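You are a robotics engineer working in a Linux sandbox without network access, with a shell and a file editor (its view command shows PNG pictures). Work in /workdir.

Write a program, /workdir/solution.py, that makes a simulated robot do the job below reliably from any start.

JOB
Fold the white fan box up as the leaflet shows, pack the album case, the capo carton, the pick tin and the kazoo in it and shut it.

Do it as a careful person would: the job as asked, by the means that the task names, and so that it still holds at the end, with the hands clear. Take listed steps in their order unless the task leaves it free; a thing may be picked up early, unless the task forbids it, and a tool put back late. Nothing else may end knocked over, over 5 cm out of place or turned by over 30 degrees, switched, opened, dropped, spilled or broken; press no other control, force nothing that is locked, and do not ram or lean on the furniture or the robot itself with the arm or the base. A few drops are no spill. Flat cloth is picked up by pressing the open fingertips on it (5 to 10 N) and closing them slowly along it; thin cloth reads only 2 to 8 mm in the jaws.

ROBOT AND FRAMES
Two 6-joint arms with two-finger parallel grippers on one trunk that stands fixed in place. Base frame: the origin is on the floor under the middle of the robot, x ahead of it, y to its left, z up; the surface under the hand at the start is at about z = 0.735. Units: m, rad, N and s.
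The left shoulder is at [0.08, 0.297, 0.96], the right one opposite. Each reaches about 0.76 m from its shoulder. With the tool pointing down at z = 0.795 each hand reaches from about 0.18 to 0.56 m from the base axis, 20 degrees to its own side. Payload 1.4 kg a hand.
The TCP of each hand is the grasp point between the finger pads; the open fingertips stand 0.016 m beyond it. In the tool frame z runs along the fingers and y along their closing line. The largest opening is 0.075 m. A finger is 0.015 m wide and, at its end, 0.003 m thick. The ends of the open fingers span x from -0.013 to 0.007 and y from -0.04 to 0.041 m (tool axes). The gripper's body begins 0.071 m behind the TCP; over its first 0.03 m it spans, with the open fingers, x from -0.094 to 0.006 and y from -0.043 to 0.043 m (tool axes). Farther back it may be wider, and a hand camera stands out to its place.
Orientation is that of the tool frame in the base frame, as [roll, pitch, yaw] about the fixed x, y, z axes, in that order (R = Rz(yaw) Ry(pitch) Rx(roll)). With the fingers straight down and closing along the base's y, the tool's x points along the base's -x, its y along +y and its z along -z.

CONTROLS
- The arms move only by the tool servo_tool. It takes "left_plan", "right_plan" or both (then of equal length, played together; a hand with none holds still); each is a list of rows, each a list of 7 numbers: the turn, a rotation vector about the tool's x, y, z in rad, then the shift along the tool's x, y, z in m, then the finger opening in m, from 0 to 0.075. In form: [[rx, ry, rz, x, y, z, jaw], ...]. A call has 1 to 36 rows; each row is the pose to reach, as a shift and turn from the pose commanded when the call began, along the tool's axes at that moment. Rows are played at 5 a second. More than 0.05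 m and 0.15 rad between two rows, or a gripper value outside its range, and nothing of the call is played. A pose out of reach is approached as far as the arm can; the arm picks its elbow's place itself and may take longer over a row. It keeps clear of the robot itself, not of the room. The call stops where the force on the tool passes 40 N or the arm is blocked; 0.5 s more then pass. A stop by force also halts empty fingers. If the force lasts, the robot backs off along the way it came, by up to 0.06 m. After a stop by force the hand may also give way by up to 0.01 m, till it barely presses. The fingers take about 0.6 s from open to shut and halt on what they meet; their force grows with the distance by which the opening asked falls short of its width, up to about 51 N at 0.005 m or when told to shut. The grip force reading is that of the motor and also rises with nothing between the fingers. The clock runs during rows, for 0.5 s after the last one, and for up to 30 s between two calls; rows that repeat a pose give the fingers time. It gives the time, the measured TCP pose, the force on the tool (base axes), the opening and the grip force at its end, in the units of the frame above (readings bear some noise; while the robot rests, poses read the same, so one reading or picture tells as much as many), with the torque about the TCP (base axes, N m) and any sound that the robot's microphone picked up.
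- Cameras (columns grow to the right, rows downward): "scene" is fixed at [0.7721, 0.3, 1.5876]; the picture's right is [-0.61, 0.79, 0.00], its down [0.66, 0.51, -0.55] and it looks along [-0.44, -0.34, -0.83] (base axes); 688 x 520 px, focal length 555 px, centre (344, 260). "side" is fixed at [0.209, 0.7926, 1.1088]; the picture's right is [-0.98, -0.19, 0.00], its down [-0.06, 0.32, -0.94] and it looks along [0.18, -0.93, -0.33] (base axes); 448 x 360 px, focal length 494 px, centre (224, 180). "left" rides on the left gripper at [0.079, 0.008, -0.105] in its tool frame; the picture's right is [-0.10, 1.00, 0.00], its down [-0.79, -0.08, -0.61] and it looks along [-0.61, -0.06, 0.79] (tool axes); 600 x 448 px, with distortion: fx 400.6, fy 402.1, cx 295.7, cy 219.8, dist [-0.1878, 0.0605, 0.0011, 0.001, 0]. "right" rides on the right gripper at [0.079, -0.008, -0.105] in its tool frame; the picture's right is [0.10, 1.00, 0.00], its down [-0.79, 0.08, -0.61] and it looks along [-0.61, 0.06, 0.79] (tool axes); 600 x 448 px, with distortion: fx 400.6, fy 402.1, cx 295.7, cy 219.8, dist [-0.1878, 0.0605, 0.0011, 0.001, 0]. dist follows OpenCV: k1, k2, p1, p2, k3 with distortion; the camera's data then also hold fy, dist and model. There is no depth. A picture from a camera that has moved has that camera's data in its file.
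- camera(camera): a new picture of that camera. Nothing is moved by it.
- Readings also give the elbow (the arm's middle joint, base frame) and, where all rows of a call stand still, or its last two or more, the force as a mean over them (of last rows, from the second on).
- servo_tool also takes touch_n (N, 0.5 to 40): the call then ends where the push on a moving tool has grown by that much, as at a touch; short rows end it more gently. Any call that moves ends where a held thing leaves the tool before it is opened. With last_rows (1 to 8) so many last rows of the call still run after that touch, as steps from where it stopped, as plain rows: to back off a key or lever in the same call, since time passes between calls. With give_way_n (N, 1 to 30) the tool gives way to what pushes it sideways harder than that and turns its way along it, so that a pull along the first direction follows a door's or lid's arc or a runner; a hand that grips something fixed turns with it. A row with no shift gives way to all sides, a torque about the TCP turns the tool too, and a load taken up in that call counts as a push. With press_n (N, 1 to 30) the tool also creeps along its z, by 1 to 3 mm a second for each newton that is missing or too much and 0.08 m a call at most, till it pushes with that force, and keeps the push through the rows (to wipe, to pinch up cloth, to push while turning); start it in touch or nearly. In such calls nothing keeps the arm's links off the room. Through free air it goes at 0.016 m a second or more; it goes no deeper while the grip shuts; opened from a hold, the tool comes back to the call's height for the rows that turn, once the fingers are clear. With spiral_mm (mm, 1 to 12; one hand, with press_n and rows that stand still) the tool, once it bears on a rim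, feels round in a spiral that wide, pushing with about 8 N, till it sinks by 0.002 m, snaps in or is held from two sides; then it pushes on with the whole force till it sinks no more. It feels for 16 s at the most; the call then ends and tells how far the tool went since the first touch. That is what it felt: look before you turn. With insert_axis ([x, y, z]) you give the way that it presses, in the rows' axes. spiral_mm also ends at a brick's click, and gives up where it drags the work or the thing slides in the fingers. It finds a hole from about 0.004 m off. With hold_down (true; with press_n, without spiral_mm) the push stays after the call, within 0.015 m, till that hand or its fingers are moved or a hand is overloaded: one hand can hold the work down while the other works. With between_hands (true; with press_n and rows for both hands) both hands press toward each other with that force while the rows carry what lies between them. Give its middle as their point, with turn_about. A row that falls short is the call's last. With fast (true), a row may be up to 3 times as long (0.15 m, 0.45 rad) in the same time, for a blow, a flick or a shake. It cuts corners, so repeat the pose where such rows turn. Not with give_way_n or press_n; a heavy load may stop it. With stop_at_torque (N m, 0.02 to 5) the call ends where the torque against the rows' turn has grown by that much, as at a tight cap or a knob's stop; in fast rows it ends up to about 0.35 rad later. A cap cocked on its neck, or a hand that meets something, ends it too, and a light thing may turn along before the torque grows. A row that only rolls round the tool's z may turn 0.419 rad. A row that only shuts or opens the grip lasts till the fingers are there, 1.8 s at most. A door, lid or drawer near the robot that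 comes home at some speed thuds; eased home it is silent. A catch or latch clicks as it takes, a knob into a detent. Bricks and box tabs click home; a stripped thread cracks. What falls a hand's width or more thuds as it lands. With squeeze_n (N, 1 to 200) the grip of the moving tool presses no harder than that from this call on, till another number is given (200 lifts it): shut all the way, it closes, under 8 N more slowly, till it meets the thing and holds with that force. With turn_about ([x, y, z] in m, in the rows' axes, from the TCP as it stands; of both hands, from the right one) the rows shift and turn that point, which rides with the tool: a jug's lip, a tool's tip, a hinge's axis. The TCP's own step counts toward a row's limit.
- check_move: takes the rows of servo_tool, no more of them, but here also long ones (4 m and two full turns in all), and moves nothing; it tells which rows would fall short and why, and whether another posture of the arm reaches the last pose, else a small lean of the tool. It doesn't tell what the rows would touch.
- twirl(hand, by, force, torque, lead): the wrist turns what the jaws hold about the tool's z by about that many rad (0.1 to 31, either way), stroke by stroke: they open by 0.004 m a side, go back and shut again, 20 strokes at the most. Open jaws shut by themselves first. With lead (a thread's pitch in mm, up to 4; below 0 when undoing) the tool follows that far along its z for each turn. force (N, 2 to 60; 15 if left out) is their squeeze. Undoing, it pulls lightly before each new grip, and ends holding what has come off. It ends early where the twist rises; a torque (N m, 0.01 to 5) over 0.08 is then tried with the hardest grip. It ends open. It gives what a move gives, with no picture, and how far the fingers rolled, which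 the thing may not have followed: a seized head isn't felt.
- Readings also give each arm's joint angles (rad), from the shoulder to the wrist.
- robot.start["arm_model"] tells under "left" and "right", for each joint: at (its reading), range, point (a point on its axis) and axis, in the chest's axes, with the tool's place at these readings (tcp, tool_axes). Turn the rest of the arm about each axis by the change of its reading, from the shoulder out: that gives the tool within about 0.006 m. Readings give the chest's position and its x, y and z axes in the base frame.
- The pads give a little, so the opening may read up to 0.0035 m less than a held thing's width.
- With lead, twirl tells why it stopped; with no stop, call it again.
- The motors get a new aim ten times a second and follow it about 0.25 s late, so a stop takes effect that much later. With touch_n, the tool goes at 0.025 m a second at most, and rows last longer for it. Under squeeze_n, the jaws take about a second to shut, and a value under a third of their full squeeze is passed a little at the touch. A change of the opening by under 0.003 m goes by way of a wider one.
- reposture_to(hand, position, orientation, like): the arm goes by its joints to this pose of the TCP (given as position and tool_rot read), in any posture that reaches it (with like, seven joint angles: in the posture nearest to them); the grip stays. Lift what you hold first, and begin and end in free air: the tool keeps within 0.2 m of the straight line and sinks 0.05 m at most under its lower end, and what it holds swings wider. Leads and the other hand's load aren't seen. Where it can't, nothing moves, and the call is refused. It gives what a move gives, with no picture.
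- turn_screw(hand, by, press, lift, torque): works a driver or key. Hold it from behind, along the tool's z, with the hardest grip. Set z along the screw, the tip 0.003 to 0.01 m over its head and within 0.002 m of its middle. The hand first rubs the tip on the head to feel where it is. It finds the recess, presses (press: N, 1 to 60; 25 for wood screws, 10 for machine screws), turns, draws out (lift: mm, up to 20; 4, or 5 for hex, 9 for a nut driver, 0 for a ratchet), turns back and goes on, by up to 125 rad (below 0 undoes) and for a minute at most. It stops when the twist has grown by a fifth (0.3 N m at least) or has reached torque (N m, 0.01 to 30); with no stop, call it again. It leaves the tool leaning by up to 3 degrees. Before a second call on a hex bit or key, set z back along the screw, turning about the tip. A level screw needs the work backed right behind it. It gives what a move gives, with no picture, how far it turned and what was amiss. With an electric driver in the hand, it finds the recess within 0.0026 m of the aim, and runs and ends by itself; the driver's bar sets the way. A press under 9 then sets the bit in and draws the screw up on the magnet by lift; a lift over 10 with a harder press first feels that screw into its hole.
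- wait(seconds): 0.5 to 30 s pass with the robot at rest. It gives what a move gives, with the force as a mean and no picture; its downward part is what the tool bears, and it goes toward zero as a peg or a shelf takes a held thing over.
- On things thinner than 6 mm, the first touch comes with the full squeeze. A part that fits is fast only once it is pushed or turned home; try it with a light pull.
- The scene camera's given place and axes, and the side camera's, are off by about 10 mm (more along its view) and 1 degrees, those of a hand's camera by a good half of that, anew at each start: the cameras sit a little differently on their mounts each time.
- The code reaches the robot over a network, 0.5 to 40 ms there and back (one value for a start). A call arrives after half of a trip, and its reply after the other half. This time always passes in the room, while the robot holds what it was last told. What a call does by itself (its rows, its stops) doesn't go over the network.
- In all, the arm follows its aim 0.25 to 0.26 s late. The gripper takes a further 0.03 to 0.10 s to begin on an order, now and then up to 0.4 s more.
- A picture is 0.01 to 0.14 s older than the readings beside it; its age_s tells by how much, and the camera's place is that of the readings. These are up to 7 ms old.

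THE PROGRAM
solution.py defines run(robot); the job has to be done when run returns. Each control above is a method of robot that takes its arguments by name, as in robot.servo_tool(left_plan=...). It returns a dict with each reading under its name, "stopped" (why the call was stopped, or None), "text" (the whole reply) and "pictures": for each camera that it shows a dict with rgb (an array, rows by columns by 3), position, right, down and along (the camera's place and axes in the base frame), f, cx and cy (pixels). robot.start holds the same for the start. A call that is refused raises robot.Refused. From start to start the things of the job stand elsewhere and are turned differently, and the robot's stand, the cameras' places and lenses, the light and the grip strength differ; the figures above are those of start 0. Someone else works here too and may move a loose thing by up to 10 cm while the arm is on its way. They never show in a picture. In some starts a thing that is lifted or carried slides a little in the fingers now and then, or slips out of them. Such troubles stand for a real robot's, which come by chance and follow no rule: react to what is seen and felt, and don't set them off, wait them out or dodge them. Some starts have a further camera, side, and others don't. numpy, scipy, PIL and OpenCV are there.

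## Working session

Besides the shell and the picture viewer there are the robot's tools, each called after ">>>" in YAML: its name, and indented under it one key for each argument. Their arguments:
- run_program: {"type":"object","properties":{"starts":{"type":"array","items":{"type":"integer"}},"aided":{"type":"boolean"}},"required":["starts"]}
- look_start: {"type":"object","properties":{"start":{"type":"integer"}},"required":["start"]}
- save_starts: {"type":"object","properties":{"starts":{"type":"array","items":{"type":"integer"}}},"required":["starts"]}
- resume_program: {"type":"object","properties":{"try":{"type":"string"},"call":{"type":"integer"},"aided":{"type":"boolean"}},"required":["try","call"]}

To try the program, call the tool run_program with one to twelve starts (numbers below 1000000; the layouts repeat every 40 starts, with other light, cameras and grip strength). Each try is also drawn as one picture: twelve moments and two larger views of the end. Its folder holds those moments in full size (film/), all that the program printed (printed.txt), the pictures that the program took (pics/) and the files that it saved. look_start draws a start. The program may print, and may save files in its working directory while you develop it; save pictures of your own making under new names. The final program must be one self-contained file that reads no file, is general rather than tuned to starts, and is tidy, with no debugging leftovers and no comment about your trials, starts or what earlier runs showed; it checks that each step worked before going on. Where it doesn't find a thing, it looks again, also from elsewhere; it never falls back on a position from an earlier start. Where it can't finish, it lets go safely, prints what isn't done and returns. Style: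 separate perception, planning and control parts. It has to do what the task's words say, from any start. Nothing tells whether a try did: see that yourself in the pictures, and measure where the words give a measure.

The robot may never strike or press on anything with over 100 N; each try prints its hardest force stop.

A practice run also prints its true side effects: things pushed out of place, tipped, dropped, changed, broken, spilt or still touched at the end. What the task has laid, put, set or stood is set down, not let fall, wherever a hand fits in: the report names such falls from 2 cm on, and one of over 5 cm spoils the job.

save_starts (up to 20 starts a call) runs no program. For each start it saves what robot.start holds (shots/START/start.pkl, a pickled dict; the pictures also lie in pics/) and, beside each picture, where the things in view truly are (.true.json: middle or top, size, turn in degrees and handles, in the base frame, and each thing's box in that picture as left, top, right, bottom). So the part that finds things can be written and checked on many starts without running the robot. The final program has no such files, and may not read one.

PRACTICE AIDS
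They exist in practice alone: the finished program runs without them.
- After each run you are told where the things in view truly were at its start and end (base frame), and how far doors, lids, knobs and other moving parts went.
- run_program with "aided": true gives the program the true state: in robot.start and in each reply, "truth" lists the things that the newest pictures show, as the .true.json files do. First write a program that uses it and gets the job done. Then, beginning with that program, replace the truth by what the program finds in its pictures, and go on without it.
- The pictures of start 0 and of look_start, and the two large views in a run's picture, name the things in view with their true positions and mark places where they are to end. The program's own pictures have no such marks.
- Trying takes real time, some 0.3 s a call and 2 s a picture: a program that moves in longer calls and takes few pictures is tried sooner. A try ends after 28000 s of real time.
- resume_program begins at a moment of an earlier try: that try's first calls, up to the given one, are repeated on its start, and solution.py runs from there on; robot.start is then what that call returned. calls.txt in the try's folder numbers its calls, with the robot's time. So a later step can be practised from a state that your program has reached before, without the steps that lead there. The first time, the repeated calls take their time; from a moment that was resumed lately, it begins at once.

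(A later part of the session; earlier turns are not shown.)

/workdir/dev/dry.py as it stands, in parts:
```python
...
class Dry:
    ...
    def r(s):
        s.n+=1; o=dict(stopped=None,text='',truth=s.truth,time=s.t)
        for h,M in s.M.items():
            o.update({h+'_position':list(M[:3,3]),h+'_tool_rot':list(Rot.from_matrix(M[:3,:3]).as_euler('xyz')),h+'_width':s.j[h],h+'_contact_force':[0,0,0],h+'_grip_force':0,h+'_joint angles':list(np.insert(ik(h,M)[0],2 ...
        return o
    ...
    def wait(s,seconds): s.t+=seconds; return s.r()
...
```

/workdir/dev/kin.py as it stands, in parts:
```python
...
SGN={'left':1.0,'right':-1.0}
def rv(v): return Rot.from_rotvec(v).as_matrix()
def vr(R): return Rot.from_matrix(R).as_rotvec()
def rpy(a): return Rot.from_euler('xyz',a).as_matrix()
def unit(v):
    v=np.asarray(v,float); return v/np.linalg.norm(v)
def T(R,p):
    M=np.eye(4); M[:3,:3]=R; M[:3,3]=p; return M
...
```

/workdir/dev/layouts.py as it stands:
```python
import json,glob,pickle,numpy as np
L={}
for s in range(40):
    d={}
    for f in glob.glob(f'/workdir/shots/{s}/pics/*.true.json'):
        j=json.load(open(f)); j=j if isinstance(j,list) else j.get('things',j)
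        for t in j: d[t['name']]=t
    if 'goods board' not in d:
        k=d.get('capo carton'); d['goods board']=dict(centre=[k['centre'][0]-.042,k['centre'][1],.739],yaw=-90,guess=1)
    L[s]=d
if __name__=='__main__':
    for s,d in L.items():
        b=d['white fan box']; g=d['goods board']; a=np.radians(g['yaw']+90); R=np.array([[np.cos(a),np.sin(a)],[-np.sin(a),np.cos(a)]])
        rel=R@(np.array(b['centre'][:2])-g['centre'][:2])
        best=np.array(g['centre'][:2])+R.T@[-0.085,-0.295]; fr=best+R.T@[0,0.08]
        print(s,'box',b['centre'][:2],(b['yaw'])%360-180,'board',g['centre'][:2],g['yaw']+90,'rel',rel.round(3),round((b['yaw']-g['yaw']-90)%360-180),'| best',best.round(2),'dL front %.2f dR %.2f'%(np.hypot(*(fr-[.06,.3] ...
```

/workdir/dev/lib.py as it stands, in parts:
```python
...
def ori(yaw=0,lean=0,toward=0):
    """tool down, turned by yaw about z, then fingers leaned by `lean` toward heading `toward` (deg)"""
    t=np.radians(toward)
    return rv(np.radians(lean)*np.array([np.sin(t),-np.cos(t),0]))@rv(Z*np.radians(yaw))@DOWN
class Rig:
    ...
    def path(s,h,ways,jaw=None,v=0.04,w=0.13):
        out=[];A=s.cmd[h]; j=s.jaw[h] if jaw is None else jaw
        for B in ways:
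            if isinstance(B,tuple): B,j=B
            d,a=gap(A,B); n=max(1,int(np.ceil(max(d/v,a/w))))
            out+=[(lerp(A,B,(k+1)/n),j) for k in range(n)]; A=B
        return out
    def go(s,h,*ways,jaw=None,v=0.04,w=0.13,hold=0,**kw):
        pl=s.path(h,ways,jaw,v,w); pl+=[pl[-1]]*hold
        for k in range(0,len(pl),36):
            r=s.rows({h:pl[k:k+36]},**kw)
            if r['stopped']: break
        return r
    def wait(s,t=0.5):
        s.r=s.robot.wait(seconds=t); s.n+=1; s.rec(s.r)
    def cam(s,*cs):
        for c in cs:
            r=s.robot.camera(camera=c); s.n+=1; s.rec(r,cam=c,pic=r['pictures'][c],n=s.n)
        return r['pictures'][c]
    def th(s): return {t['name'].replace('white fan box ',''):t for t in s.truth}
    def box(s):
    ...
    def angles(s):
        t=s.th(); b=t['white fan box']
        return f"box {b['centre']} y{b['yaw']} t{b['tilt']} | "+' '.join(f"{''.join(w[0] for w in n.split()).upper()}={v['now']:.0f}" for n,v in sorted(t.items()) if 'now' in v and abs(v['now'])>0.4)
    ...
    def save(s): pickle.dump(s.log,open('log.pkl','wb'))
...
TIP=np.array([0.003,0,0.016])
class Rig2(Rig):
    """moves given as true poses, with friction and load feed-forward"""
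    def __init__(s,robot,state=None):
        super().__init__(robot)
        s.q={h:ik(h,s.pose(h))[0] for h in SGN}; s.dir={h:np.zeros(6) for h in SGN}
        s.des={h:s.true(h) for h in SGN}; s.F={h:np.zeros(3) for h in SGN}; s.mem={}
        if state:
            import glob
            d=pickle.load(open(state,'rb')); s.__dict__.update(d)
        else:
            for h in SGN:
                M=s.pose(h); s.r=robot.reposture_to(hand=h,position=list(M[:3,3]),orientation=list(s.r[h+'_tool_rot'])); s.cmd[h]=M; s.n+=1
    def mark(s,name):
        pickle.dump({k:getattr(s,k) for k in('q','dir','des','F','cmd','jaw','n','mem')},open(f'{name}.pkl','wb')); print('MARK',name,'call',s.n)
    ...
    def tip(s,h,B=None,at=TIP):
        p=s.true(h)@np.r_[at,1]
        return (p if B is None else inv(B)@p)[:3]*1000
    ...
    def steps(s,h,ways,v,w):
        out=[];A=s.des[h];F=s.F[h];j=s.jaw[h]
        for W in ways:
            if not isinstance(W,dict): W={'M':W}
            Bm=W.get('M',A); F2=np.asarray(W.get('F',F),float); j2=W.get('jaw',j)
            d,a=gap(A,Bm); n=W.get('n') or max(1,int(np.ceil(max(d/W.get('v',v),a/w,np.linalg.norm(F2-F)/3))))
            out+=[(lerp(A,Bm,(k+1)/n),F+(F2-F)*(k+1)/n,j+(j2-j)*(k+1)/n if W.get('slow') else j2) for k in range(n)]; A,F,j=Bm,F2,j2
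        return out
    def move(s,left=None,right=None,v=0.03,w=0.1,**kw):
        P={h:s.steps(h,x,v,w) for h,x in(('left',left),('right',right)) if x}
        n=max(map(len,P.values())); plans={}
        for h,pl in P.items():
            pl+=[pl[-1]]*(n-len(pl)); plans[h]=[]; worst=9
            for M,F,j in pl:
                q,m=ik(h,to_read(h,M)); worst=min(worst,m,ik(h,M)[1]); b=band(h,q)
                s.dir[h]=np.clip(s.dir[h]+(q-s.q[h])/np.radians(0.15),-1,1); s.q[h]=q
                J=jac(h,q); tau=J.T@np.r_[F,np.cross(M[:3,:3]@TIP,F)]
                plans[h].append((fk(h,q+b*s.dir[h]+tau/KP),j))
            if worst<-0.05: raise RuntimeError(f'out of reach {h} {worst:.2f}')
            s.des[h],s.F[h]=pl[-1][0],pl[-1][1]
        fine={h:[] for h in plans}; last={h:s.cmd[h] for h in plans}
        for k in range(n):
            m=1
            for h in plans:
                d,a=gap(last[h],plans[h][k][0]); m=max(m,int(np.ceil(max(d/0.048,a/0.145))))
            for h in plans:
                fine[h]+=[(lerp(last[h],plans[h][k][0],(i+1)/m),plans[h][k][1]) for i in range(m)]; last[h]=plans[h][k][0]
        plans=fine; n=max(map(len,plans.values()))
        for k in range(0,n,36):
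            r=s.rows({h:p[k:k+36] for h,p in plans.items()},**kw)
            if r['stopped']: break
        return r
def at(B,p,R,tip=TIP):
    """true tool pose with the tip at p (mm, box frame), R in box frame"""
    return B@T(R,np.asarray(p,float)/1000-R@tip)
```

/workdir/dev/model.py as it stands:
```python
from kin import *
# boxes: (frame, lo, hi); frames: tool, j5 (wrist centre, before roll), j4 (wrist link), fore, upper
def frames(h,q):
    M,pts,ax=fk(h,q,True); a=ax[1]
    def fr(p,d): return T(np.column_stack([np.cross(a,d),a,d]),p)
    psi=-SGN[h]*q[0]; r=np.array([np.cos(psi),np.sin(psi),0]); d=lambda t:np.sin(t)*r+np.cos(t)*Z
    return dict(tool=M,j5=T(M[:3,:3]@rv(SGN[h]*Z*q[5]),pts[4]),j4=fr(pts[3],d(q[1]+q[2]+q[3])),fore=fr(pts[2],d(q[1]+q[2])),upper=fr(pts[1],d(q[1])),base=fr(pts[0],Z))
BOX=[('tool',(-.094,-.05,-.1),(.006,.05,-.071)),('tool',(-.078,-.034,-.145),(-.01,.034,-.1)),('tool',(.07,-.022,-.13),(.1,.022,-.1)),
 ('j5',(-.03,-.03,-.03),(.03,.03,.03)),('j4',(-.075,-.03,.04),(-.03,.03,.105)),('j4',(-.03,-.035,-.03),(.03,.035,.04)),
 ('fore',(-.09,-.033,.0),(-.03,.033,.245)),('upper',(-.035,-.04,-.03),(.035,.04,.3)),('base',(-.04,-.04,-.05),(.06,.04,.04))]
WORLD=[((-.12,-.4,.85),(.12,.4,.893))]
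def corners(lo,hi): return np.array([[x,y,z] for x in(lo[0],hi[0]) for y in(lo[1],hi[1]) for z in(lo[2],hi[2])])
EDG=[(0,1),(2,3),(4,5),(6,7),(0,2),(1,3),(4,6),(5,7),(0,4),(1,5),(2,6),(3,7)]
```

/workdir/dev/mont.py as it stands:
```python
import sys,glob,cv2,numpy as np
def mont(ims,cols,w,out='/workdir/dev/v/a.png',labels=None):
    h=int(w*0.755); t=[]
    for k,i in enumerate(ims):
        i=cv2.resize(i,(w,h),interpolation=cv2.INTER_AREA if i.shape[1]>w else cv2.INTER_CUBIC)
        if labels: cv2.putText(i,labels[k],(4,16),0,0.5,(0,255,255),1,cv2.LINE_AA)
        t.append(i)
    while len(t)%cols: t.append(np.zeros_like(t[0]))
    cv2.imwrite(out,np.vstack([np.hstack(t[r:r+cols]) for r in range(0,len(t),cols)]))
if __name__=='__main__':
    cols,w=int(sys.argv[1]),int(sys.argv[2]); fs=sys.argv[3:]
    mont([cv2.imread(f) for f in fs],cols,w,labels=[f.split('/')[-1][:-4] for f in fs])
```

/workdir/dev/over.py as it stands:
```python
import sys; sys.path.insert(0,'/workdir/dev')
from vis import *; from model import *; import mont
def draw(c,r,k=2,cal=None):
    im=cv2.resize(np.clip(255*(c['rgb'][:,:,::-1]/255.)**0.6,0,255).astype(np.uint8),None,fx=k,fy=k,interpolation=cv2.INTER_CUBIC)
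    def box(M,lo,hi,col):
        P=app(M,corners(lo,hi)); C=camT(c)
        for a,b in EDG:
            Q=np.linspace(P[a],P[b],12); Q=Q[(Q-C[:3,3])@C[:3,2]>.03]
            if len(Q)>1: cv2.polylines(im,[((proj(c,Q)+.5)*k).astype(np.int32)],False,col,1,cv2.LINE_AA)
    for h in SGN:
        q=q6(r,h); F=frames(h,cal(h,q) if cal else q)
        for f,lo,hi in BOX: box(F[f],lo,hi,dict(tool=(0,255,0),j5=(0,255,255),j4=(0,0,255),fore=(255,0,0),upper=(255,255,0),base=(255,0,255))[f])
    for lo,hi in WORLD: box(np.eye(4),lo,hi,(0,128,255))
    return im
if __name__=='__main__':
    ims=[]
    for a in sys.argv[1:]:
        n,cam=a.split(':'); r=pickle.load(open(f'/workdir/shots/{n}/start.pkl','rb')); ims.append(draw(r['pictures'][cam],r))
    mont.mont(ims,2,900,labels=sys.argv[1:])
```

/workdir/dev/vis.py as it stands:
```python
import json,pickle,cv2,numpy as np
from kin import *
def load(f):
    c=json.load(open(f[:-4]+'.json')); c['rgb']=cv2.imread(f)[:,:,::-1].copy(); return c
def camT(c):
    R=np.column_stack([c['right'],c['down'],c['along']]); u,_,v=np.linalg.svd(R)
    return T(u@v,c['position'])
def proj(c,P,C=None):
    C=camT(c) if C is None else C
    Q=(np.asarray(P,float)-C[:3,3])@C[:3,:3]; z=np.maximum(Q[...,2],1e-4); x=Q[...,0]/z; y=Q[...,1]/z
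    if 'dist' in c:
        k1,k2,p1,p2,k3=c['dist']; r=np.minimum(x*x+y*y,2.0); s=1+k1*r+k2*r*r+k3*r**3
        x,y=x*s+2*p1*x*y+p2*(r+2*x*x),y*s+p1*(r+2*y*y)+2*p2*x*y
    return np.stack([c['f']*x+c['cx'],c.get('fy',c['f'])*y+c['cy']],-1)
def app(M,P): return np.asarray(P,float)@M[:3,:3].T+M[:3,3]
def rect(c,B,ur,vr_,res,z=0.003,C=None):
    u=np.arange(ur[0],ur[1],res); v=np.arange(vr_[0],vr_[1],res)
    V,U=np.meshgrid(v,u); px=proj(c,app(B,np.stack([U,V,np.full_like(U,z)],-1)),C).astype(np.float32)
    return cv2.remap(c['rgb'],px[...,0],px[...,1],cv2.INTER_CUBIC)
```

View /workdir/dev/v/a.png

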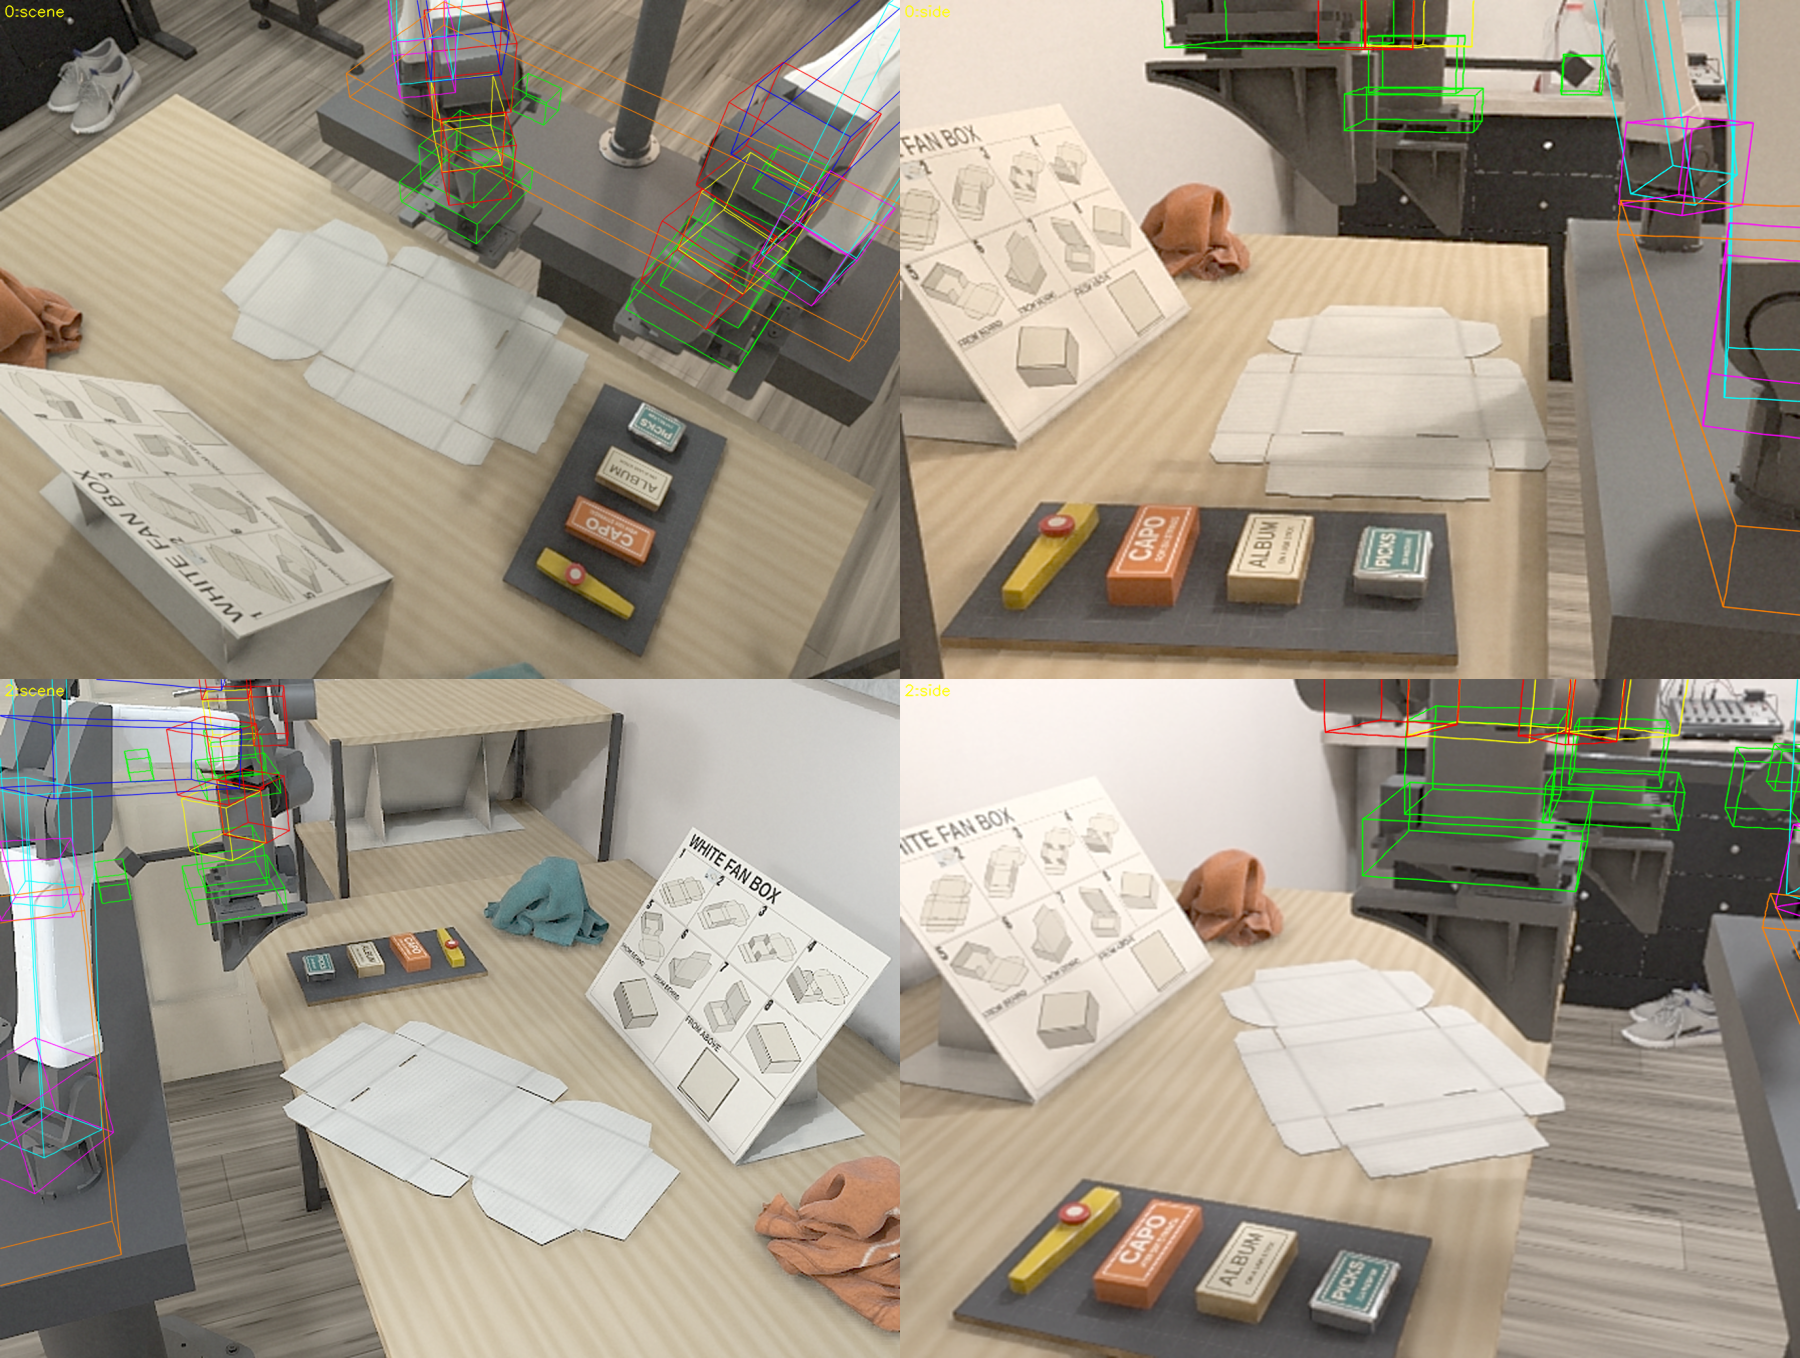

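```bash
cd /workdir; cat > /tmp/tri.py <<'E'
import sys; sys.path.insert(0,'/workdir/dev')
from vis import *
def ray(n,cam,x,y):
    c=pickle.load(open(f'/workdir/shots/{n}/start.pkl','rb'))['pictures'][cam]; H,W=c['rgb'].shape[:2]
    u,v=x*W/900,y*H/679; C=camT(c); return C[:3,3],unit(C[:3,:3]@[(u-c['cx'])/c['f'],(v-c['cy'])/c['f'],1])
def tri(*rs):
    A=sum(np.eye(3)-np.outer(d,d) for p,d in rs); b=sum((np.eye(3)-np.outer(d,d))@p for p,d in rs); x=np.linalg.solve(A,b)
    return x.round(3),[round(np.linalg.norm(np.cross(x-p,d)),3) for p,d in rs]
print(tri(ray(0,'scene',317,115),ray(0,'side',666,220),ray(2,'side',808,916-679),ray(2,'scene',188,1243-679)))
print(tri(ray(0,'scene',857,400),ray(0,'side',712,613)))
print(tri(ray(0,'scene',327,139),ray(2,'scene',194,1291-679)))
p,d=ray(0,'scene',631,152); print(p+d*(0.87-p[2])/d[2])
E
python3 /tmp/tri.py; python3 dev/over.py 13:scene 6:scene 24:scene 39:scene
```

```text
(array([ 0.181, -0.411,  0.856]), [np.float64(0.006), np.float64(0.007), np.float64(0.002), np.float64(0.002)])
(array([0.17 , 0.426, 0.857]), [np.float64(0.001), np.float64(0.001)])
(array([ 0.174, -0.412,  0.793]), [np.float64(0.004), np.float64(0.004)])
[-0.016659    0.02061966  0.87      ]
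```

View /workdir/dev/v/a.png

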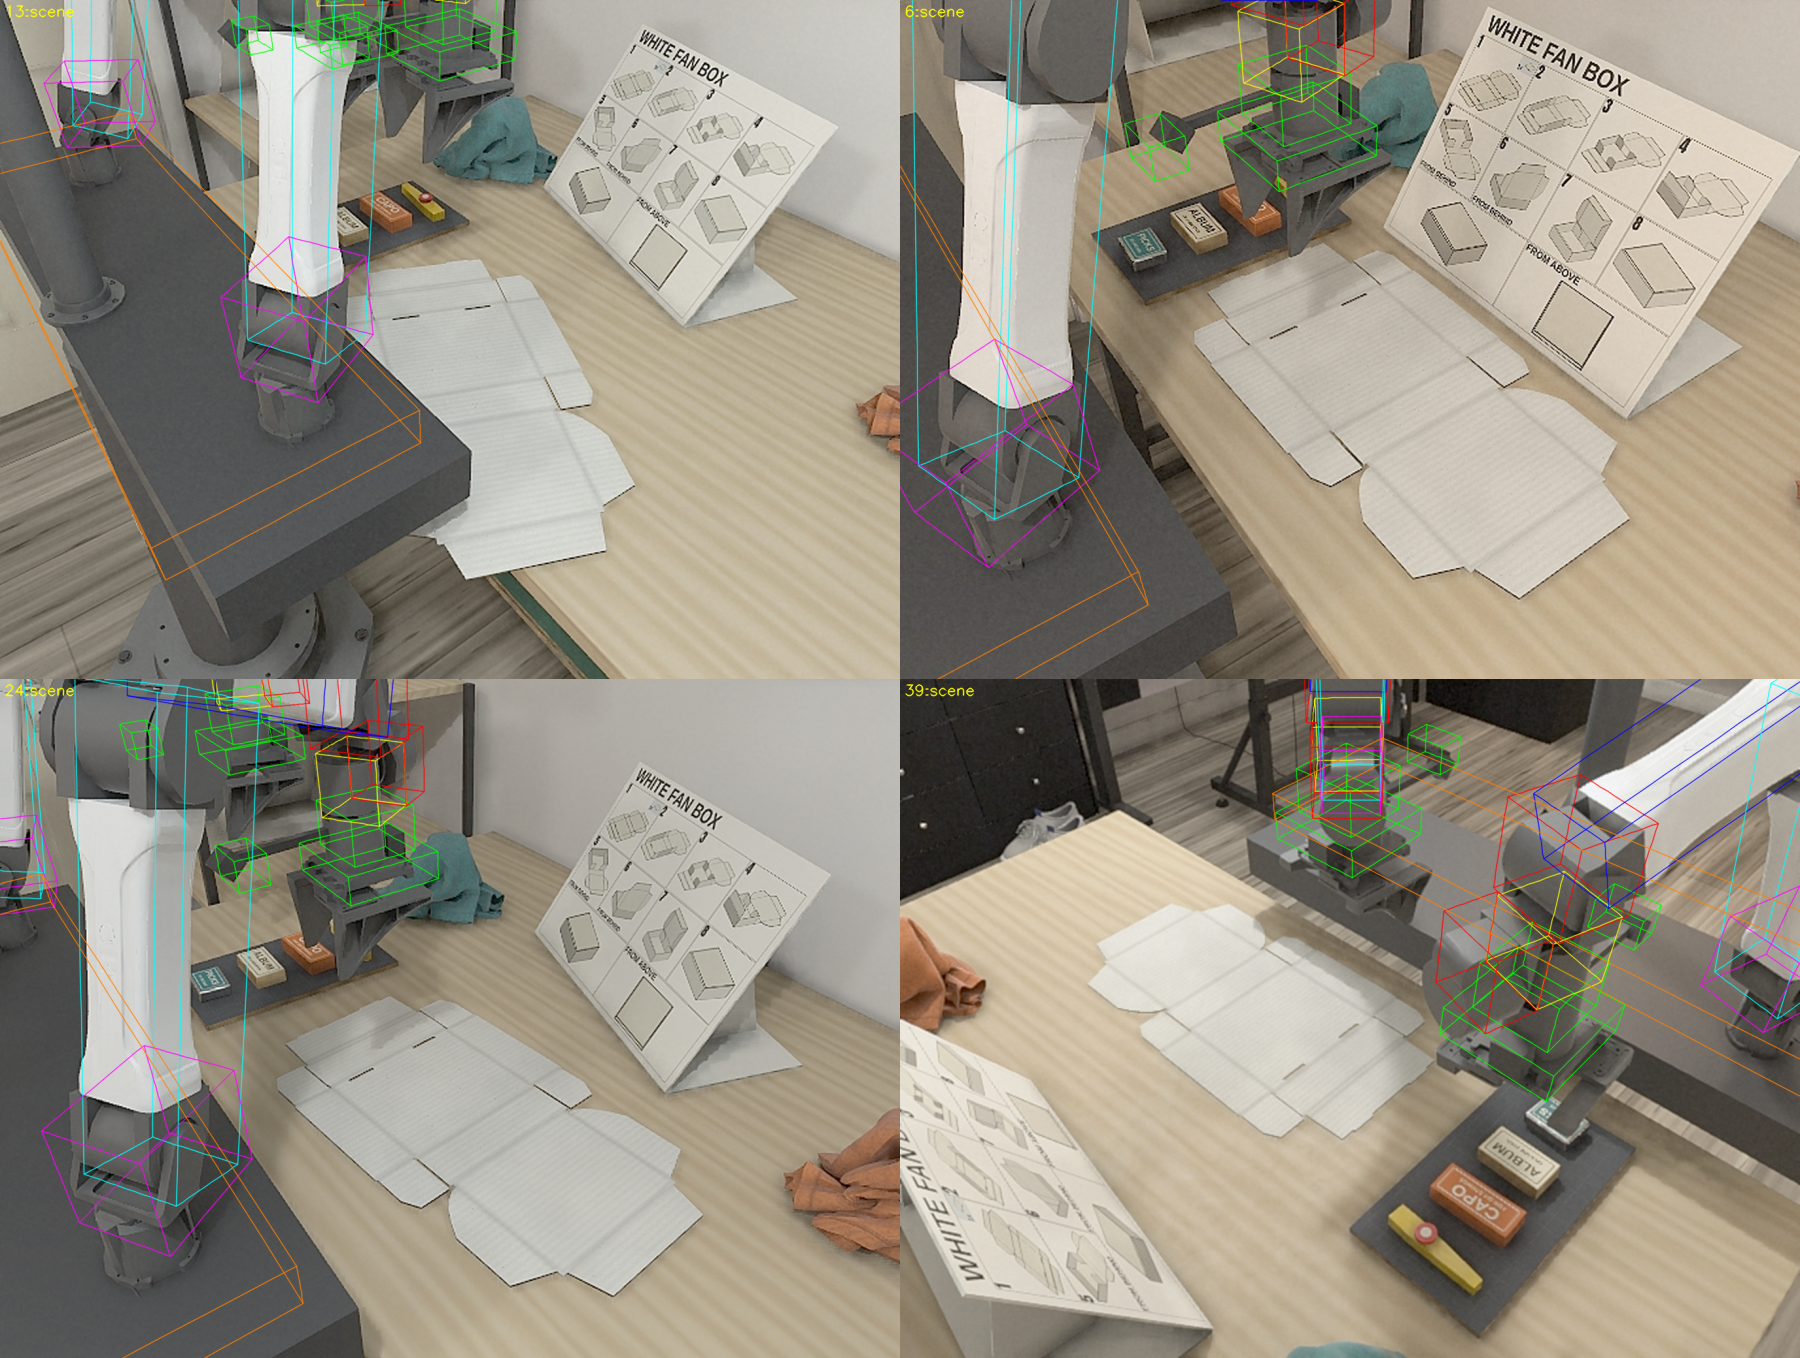

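```bash
cd /workdir
python3 - <<'E'
s=open('/workdir/dev/kin.py').read()
s=s.replace("def rv(v): return Rot.from_rotvec(v).as_matrix()","""def rv(v):
    x,y,z=v; a=(x*x+y*y+z*z)**.5; K=np.array([[0,-z,y],[z,0,-x],[-y,x,0.]])
    return np.eye(3)+K if a<1e-9 else np.eye(3)+np.sin(a)/a*K+(1-np.cos(a))/a/a*K@K""")
open('/workdir/dev/kin.py','w').write(s)
s=open('/workdir/dev/lib.py').read()
s=s.replace("F2=np.asarray(W.get('F',F),float);","F2=wrench(Bm,W['F'],W.get('at',TIP)) if 'F' in W else F;")
s=s.replace("np.linalg.norm(F2-F)/3","np.linalg.norm(F2[:3]-F[:3])/4")
s=s.replace("tau=J.T@np.r_[F,np.cross(M[:3,:3]@TIP,F)]","tau=J.T@F")
s=s.replace("s.F={h:np.zeros(3) for h in SGN}","s.F={h:np.zeros(6) for h in SGN}")
s=s.replace("class Rig2(Rig):","""def wrench(M,F,at):
    F=np.atleast_2d(np.asarray(F,float)); at=np.atleast_2d(at)
    return np.r_[F.sum(0),np.cross(at@M[:3,:3].T,F).sum(0)]
class Rig2(Rig):""")
s=s.replace("    def th(s):","    def ang(s,n): return s.th().get(n,{}).get('now',np.nan)\n    def th(s):")
s=s.replace("if r['stopped']: break\n        return r\ndef at","if r['stopped']: raise RuntimeError('stopped')\n        return r\ndef at")
open('/workdir/dev/lib.py','w').write(s)
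E
cat > solution.py <<'E'
import sys; sys.path.insert(0,'/workdir/dev')
from lib import *
def fp(y,x=.0): return np.array([x,y,.016])
def run(robot):
    g=Rig2(robot); B=T(rv(Z*np.radians(8.0)),[0.3352,-0.064,0.735])
    np.set_printoptions(precision=1)
    try:
        g.move(left=[T(ori(0),[.3,.3,.95])],right=[at(B,[0,-60,60],ori(0))]); g.cam('scene')
        g.move(right=[at(B,[0,-60,10],ori(0)),dict(M=at(B,[0,-60,2],ori(0)),F=[0,0,-8])])
        for k in range(1,4):
            g.move(right=[dict(M=at(B,[20*k,-60-10*k,2],ori(0)),n=4)]); print(g.tip('right',B),g.load('right'),g.angles())
        g.move(right=[dict(M=at(B,[60,-90,40],ori(0)),F=[0,0,0])]); print(g.angles())
        B=g.box(); g.mem['B']=B; Rb=B[:3,:3]; g.mark('moved')
        for s,name in((-1,'right side'),(1,'left side')):
            v=-20; R=lambda t: ori(90,t,90-90*s); pa=lambda w:fp(s*w/2); pb=lambda w:fp(-s*w/2)
            ua=75
            g.move(right=[dict(M=at(B,[s*ua,v,90],R(2),pa(.075)),jaw=.075,F=[0,0,0]),at(B,[s*ua,v,10],R(2),pa(.075))])
            g.move(right=[dict(M=at(B,[s*ua,v,2],R(2),pa(.075)),F=[[0,0,-22],[0,0,-5]],at=[pa(.075),pb(.075)])])
            st=lambda: f"w={g.r['right_width']*1000:.1f} A{g.tip('right',B,pa(g.r['right_width']))} B{g.tip('right',B,pb(g.r['right_width']))} {g.angles()}"
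            print(st())
            g.move(right=[dict(M=at(B,[s*ua,v,2],R(2),pa(.07)),jaw=0,n=4)],squeeze_n=10); print(st())
            w0=g.r['right_width']; a=w0*1000-53.5; ua=91.5-a
            for ths in((5,10,15),(20,25,30),(35,40,45,50)):
                W=[]
                for th in ths:
                    t=np.radians(th); d=np.array([a+53.5*np.cos(t),53.5*np.sin(t)]); w=np.hypot(*d)/1000; tl=np.degrees(np.arctan2(d[1],d[0]))+2
                    f=min(4,th/3)*np.array([-s*np.sin(t),0,np.cos(t)])-9*np.array([s*np.cos(t),0,np.sin(t)])
                    W.append(dict(M=at(B,[s*ua,v,2],R(tl),pa(w)),F=[Rb@[-f[0],0,-22],Rb@f],at=[pa(w),pb(w)],n=1))
                g.move(right=W); print(th,st())
            g.cam('side','right')
            g.move(right=[dict(jaw=.075,F=[0,0,-5],at=pa(w),n=4)]); g.move(right=[dict(M=T(np.eye(3),[0,0,.06])@g.des['right'],F=[0,0,0])]); print('released',g.angles()); B=g.box(); Rb=B[:3,:3]
    finally: g.save()
E
python3 dev/dry.py 0
```

```text
Traceback (most recent call last):
  File "/workdir/dev/dry.py", line 28, in <module>
    with contextlib.redirect_stdout(io.StringIO()): runpy.run_path('/workdir/solution.py')['run'](r)
                                                    ~~~~~~~~~~~~~~~~~~~~~~~~~~~~~~~~~~~~~~~~~~~~~^^^
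  File "/workdir/solution.py", line 29, in run
    g.move(right=W); print(th,st())
    ~~~~~~^^^^^^^^^
  File "/workdir/dev/lib.py", line 123, in move
    if worst<-0.05: raise RuntimeError(f'out of reach {h} {worst:.2f}')
                    ^^^^^^^^^^^^^^^^^^^^^^^^^^^^^^^^^^^^^^^^^^^^^^^^^^^
RuntimeError: out of reach right -1.07
```

```bash
cd /workdir; sed -i 's/R(2)/R(-2)/g; s/d\[0\]))+2/d[0]))-2/; s/w0=g.r\[.right_width.\];/w0=max(.06,g.r["right_width"]);/' solution.py; python3 dev/dry.py 0
```

```text
dry ok 29 calls 33 s
```

>>> run_program:
  starts: [0]
  aided: true

```text
start 0: the program ran to its end; ended at 36 s after 29 calls; force stops 0; side effects: none; picture: runs/017_start0/film.png
truly, at the start (base frame, m): white fan box middle [0.335, -0.064, 0.736], turned -172.0 degrees; album case middle [0.357, 0.255, 0.754], turned -84.0 degrees; white fan box inside top [0.335, -0.066, 0.738], turned -172.0 degrees; capo carton middle [0.432, 0.265, 0.755], turned -81.0 degrees; pick tin middle [0.279, 0.245, 0.753], turned -87.0 degrees; kazoo middle [0.501, 0.274, 0.756], turned -86.0 degrees; white fan box right side middle [0.218, -0.081, 0.736], turned to 0.0 degrees (shut 90.0, open 0.0); white fan box front wall middle [0.32, 0.043, 0.736], turned to -0.0 degrees (shut 90.0, open 0.0); white fan box right front ear middle [0.203, 0.026, 0.736], turned to -0.0 degrees (shut 90.0, open 0.0); white fan box wall top middle [0.316, 0.073, 0.736], turned to -0.0 degrees (shut 90.0, open 0.0); white fan box inner wall middle [0.312, 0.102, 0.736], turned to 0.0 degrees (shut 90.0, open 0.0); white fan box right back ear middle [0.233, -0.187, 0.736], turned to 0.0 degrees (shut 90.0, open 0.0); white fan box back wall middle [0.35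, -0.171, 0.736], turned to -0.0 degrees (shut 90.0, open 0.0); white fan box left side middle [0.452, -0.048, 0.736], turned to 0.0 degrees (shut 90.0, open 0.0); white fan box left front ear middle [0.437, 0.059, 0.736], turned to -0.0 degrees (shut 90.0, open 0.0); goods board middle [0.39, 0.259, 0.739], turned -82.0 degrees
truly, at the end (base frame, m): white fan box middle [0.371, -0.083, 0.736], turned -173.0 degrees; album case middle [0.357, 0.255, 0.754], turned -84.0 degrees; white fan box inside top [0.371, -0.085, 0.738], turned -173.0 degrees; capo carton middle [0.432, 0.265, 0.755], turned -81.0 degrees; pick tin middle [0.279, 0.245, 0.753], turned -87.0 degrees; kazoo middle [0.501, 0.274, 0.756], turned -86.0 degrees; white fan box left side middle [0.488, -0.069, 0.737], turned to 0.4 degrees (shut 90.0, open 0.0); white fan box left back ear middle [0.5, -0.176, 0.737], turned to 0.3 degrees (shut 90.0, open 0.0); white fan box left front ear middle [0.475, 0.037, 0.737], turned to 0.2 degrees (shut 90.0, open 0.0); white fan box back wall middle [0.383, -0.191, 0.736], turned to 0.0 degrees (shut 90.0, open 0.0); white fan box front wall middle [0.358, 0.024, 0.737], turned to 0.2 degrees (shut 90.0, open 0.0); goods board middle [0.39, 0.259, 0.739], turned -82.0 degrees; box leaflet middle [0.715, -0.119, 0.868], turned -91.0 degrees; white fan box wall top middle [0.354, 0.054, 0.737], turned to 0.0 degrees (shut 90.0, open 0.0); white fan box left lid wing middle [0.503, -0.284, 0.737], turned to 0.2 degrees (shut 90.0, open 0.0); white fan box inner wall middle [0.351, 0.083, 0.737], turned to 0.0 degrees (shut 90.0, open 0.0)
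truly, parts that move: white fan box right side turns from 90 (shut) to 0 (open) degrees: 0 at the start, 0 to 1.4 on the way, 1.1 at the end; white fan box front wall turns from 90 (shut) to 0 (open) degrees: -0 at the start, -0 to 0.2 on the way, 0.2 at the end; white fan box right front ear turns from 90 (shut) to 0 (open) degrees: -0 at the start, -0 to -0 on the way, -0 at the end; white fan box wall top turns from 90 (shut) to 0 (open) degrees: -0 at the start, -0 to -0 on the way, 0 at the end; white fan box inner wall turns from 90 (shut) to 0 (open) degrees: 0 at the start, 0 to 0 on the way, 0 at the end; white fan box right back ear turns from 90 (shut) to 0 (open) degrees: 0 at the start, 0 to 0.2 on the way, 0.2 at the end; white fan box back wall turns from 90 (shut) to 0 (open) degrees: -0 at the start, -0 to 0.1 on the way, 0 at the end; white fan box left side turns from 90 (shut) to 0 (open) degrees: 0 at the start, 0 to 0.6 on the way, 0.4 at the end
[ -0.1 -64.1   1.6] [ 2.9 -1.1 -7.6] box [0.335, -0.064, 0.736] y-172.0 t0 | 
[ 13.  -75.9   1.6] [ 3.4 -0.9 -8.5] box [0.347, -0.073, 0.736] y-172.0 t0 | 
[ 27.2 -85.9   1.4] [ 4.  -1.  -7.6] box [0.36, -0.08, 0.736] y-172.0 t0 | 
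box [0.363, -0.081, 0.737] y-172.0 t0 | 
MARK moved call 9
w=74.8 A[-80.4 -21.4   3.5] B[-155.2  -21.8    2.1] box [0.363, -0.081, 0.736] y-172.0 t0 | 
w=60.5 A[-85.4 -21.8   3.7] B[-145.9  -22.     2.9] box [0.361, -0.081, 0.736] y-172.0 t0 | RS=1
15 w=40.2 A[-84.2 -14.3   4.9] B[-123.8  -15.    11.3] box [0.363, -0.08, 0.736] y-172.0 t0 | RS=1
30 w=20.3 A[-78. -10.   4.] B[-97.2 -11.   10.5] box [0.366, -0.08, 0.736] y-172.0 t0 | RS=1
50 w=0.0 A[-73.2  -8.1   1.9] B[-73.2  -8.1   1.9] box [0.37, -0.079, 0.736] y-172.0 t0 | RS=1
released box [0.379, -0.079, 0.736] y-173.0 t0 | RS=1
w=74.5 A[ 82.7 -17.   -2.6] B[157.2 -16.3  -3.4] box [0.379, -0.079, 0.736] y-173.0 t0 | 
w=54.3 A[ 87.8 -16.2  -1.7] B[142.1 -15.8  -2.6] box [0.38, -0.078, 0.736] y-173.0 t0 | LS=1
15 w=42.4 A[ 89.6 -15.1   1. ] B[131.2 -15.2   9.1] box [0.382, -0.078, 0.736] y-173.0 t0 | 
30 w=23.0 A[ 89.9 -17.3   1.8] B[111.1 -17.5  10.7] box [0.383, -0.078, 0.736] y-174.0 t0 | RS=1
50 w=0.3 A[ 84.6 -20.9   2.1] B[ 84.9 -20.9   2.3] box [0.378, -0.082, 0.736] y-174.0 t0 | RS=1
released box [0.371, -0.083, 0.736] y-173.0 t0 |
```

```bash
cd /workdir; cat > solution.py <<'E'
import sys; sys.path.insert(0,'/workdir/dev')
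from lib import *
def fp(y,x=.0): return np.array([x,y,.016])
def run(robot):
    g=Rig2(robot,'/workdir/runs/017_start0/moved.pkl'); B=g.mem['B']; Rb=B[:3,:3]
    np.set_printoptions(precision=1)
    try:
        g.cam('scene')
        for s,name,S,N in((-1,'right side',5,22),(-1,'right side',10,22),(-1,'right side',10,30)):
            v=-20; R=lambda t: ori(90,t,90-90*s); pa=lambda w:fp(s*w/2); pb=lambda w:fp(-s*w/2)
            ua=72
            g.move(right=[dict(M=at(B,[s*ua,v,50],R(-2),pa(.075)),jaw=.075,F=[0,0,0]),at(B,[s*ua,v,10],R(-2),pa(.075))],squeeze_n=200)
            g.move(right=[dict(M=at(B,[s*ua,v,2],R(-2),pa(.075)),F=[[0,0,-4],[0,0,-2]],at=[pa(.075),pb(.075)])])
            st=lambda: f"w={g.r['right_width']*1000:.1f} gf={g.r['right_grip_force']} A{g.tip('right',B,pa(g.r['right_width']))} B{g.tip('right',B,pb(g.r['right_width']))} f={g.f('right')} l={g.load('right')} {g.ang(name)}"
            print(S,N,st())
            g.move(right=[dict(F=[[0,0,-N],[0,0,-5]],at=[pa(.075),pb(.075)])]); print(st()); g.cam('right')
            g.move(right=[dict(jaw=0,n=1)],squeeze_n=S); print(st()); g.cam('right')
            for k in range(2): g.wait(1.5); print(st())
            g.move(right=[dict(jaw=.075,F=[0,0,0],n=4),at(B,[s*ua,v,30],R(-2),pa(.075))]); print('released',g.angles()); B=g.box(); Rb=B[:3,:3]
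    finally: g.save()
E
python3 dev/dry.py 0 /workdir/runs/017_start0/moved.pkl
```

```text
dry ok 29 calls 30 s
```

>>> resume_program:
  try: "017_start0"
  call: 9
  aided: true

```text
start 0: the program ran to its end; ended at 58 s after 28 calls; force stops 0; side effects: none; picture: runs/018_start0/film.png
truly, at the start (base frame, m): white fan box middle [0.335, -0.064, 0.736], turned -172.0 degrees; album case middle [0.357, 0.255, 0.754], turned -84.0 degrees; white fan box inside top [0.335, -0.066, 0.738], turned -172.0 degrees; capo carton middle [0.432, 0.265, 0.755], turned -81.0 degrees; pick tin middle [0.279, 0.245, 0.753], turned -87.0 degrees; kazoo middle [0.501, 0.274, 0.756], turned -86.0 degrees; white fan box right side middle [0.218, -0.081, 0.736], turned to 0.0 degrees (shut 90.0, open 0.0); white fan box front wall middle [0.32, 0.043, 0.736], turned to -0.0 degrees (shut 90.0, open 0.0); white fan box right front ear middle [0.203, 0.026, 0.736], turned to -0.0 degrees (shut 90.0, open 0.0); white fan box wall top middle [0.316, 0.073, 0.736], turned to -0.0 degrees (shut 90.0, open 0.0); white fan box inner wall middle [0.312, 0.102, 0.736], turned to 0.0 degrees (shut 90.0, open 0.0); white fan box right back ear middle [0.233, -0.187, 0.736], turned to 0.0 degrees (shut 90.0, open 0.0); white fan box back wall middle [0.35, -0.171, 0.736], turned to -0.0 degrees (shut 90.0, open 0.0); white fan box left side middle [0.452, -0.048, 0.736], turned to 0.0 degrees (shut 90.0, open 0.0); white fan box left front ear middle [0.437, 0.059, 0.736], turned to -0.0 degrees (shut 90.0, open 0.0); goods board middle [0.39, 0.259, 0.739], turned -82.0 degrees
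truly, at the end (base frame, m): white fan box middle [0.361, -0.082, 0.737], turned -172.0 degrees; album case middle [0.357, 0.255, 0.754], turned -84.0 degrees; white fan box inside top [0.362, -0.083, 0.738], turned -172.0 degrees; capo carton middle [0.432, 0.265, 0.755], turned -81.0 degrees; pick tin middle [0.279, 0.245, 0.753], turned -87.0 degrees; kazoo middle [0.501, 0.274, 0.756], turned -86.0 degrees; white fan box right side middle [0.245, -0.099, 0.737], turned to -0.0 degrees (shut 90.0, open 0.0); white fan box right back ear middle [0.26, -0.205, 0.737], turned to 0.3 degrees (shut 90.0, open 0.0); white fan box right front ear middle [0.229, 0.008, 0.737], turned to 0.2 degrees (shut 90.0, open 0.0); white fan box back wall middle [0.377, -0.189, 0.737], turned to 0.0 degrees (shut 90.0, open 0.0); white fan box front wall middle [0.346, 0.025, 0.737], turned to 0.1 degrees (shut 90.0, open 0.0); white fan box wall top middle [0.341, 0.055, 0.737], turned to 0.0 degrees (shut 90.0, open 0.0); white fan box inner wall middle [0.337, 0.084, 0.737], turned to -0.0 degrees (shut 90.0, open 0.0); white fan box left side middle [0.478, -0.065, 0.737], turned to 0.1 degrees (shut 90.0, open 0.0); white fan box right lid wing middle [0.286, -0.31, 0.737], turned to 0.0 degrees (shut 90.0, open 0.0); goods board middle [0.39, 0.259, 0.739], turned -82.0 degrees
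truly, parts that move: white fan box right side turns from 90 (shut) to 0 (open) degrees: 0 at the start, -0.1 to 0.2 on the way, -0 at the end; white fan box front wall turns from 90 (shut) to 0 (open) degrees: -0 at the start, -0 to 0.2 on the way, 0.1 at the end; white fan box right front ear turns from 90 (shut) to 0 (open) degrees: -0 at the start, -0 to 0.2 on the way, 0.2 at the end; white fan box wall top turns from 90 (shut) to 0 (open) degrees: -0 at the start, -0 to -0 on the way, 0 at the end; white fan box inner wall turns from 90 (shut) to 0 (open) degrees: 0 at the start, 0 to 0 on the way, -0 at the end; white fan box right back ear turns from 90 (shut) to 0 (open) degrees: 0 at the start, 0 to 0.3 on the way, 0.3 at the end; white fan box back wall turns from 90 (shut) to 0 (open) degrees: -0 at the start, -0 to 0.1 on the way, 0 at the end; white fan box left side turns from 90 (shut) to 0 (open) degrees: 0 at the start, 0 to 0.1 on the way, 0.1 at the end
5 22 w=74.8 gf=0.1 A[-75.8 -20.5   3.5] B[-150.5  -20.8    1.4] f=[-2.   0.6 10.8] l=[ 0.4 -0.4 -9. ] 0.2
w=74.8 gf=0.1 A[-75.9 -21.5   2.8] B[-150.7  -21.8    0.6] f=[-1.7  0.4 18. ] l=[ -2.3  -0.9 -29.8] 0.2
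w=72.6 gf=3.6 A[-76.5 -21.6   2.8] B[-149.   -22.     0.4] f=[-1.2  0.8 17.5] l=[ -2.4  -0.8 -29.5] 0.2
w=72.4 gf=3.4 A[-76.6 -21.6   2.8] B[-148.9  -22.     0.4] f=[-1.6  0.9 18.3] l=[ -2.4  -0.8 -29.5] 0.2
w=72.4 gf=3.0 A[-76.6 -21.6   2.8] B[-148.9  -22.     0.4] f=[-1.5  0.6 18.1] l=[ -2.4  -0.8 -29.5] 0.2
released box [0.365, -0.081, 0.737] y-172.0 t0 | 
10 22 w=75.1 gf=0.0 A[-61.9 -18.   12.6] B[-136.7  -18.3    5.9] f=[-0.5  0.8 -0.2] l=[ -0.9  -0.4 -14.5] 0.2
w=74.5 gf=0.0 A[-64.5 -18.1   7.5] B[-138.9  -18.4    2.7] f=[ 2.7  1.  20.6] l=[ -2.8  -0.2 -29.6] -0.1
w=36.5 gf=6.0 A[-97.5 -19.4   3.1] B[-134.   -19.5    3.1] f=[-0.7  1.8 19.8] l=[ -1.4  -0.8 -29.9] -0.0
w=36.2 gf=6.0 A[-97.6 -19.4   3. ] B[-133.8  -19.5    3. ] f=[-1.6  1.5 19.6] l=[ -1.4  -0.8 -29.8] -0.0
w=28.9 gf=6.9 A[-101.5  -19.7    3. ] B[-130.4  -19.8    3. ] f=[-1.1  1.9 19.2] l=[ -1.4  -0.8 -30. ] -0.0
released box [0.363, -0.081, 0.737] y-172.0 t0 | 
10 30 w=74.8 gf=0.1 A[-62.2 -15.8  12.6] B[-136.7  -16.     6. ] f=[-1.2 -1.  -0.2] l=[ -0.4  -0.7 -16.4] -0.0
w=74.2 gf=0.2 A[-65.7 -15.2   8.3] B[-139.7  -15.6    3. ] f=[ 2.8  3.1 18.8] l=[ -3.1  -1.3 -42.2] -0.1
w=27.3 gf=6.9 A[-106.1  -16.6    2.9] B[-133.4  -16.5    2.9] f=[-0.7  1.6 19. ] l=[ -2.5  -1.9 -40.7] -0.1
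w=27.3 gf=6.3 A[-106.1  -16.7    2.9] B[-133.4  -16.6    2.9] f=[-1.1  2.3 19.5] l=[ -2.5  -2.  -40.9] -0.1
w=27.3 gf=6.3 A[-106.1  -16.7    2.9] B[-133.4  -16.6    2.9] f=[-1.1  2.3 20. ] l=[ -2.5  -2.  -40.9] -0.1
released box [0.361, -0.082, 0.737] y-172.0 t0 |
```

```bash
cd /workdir; python3 dev/mont.py 2 600 $(ls runs/018_start0/pics/*_right.png | tail -4)
```

```text
(no output)
```

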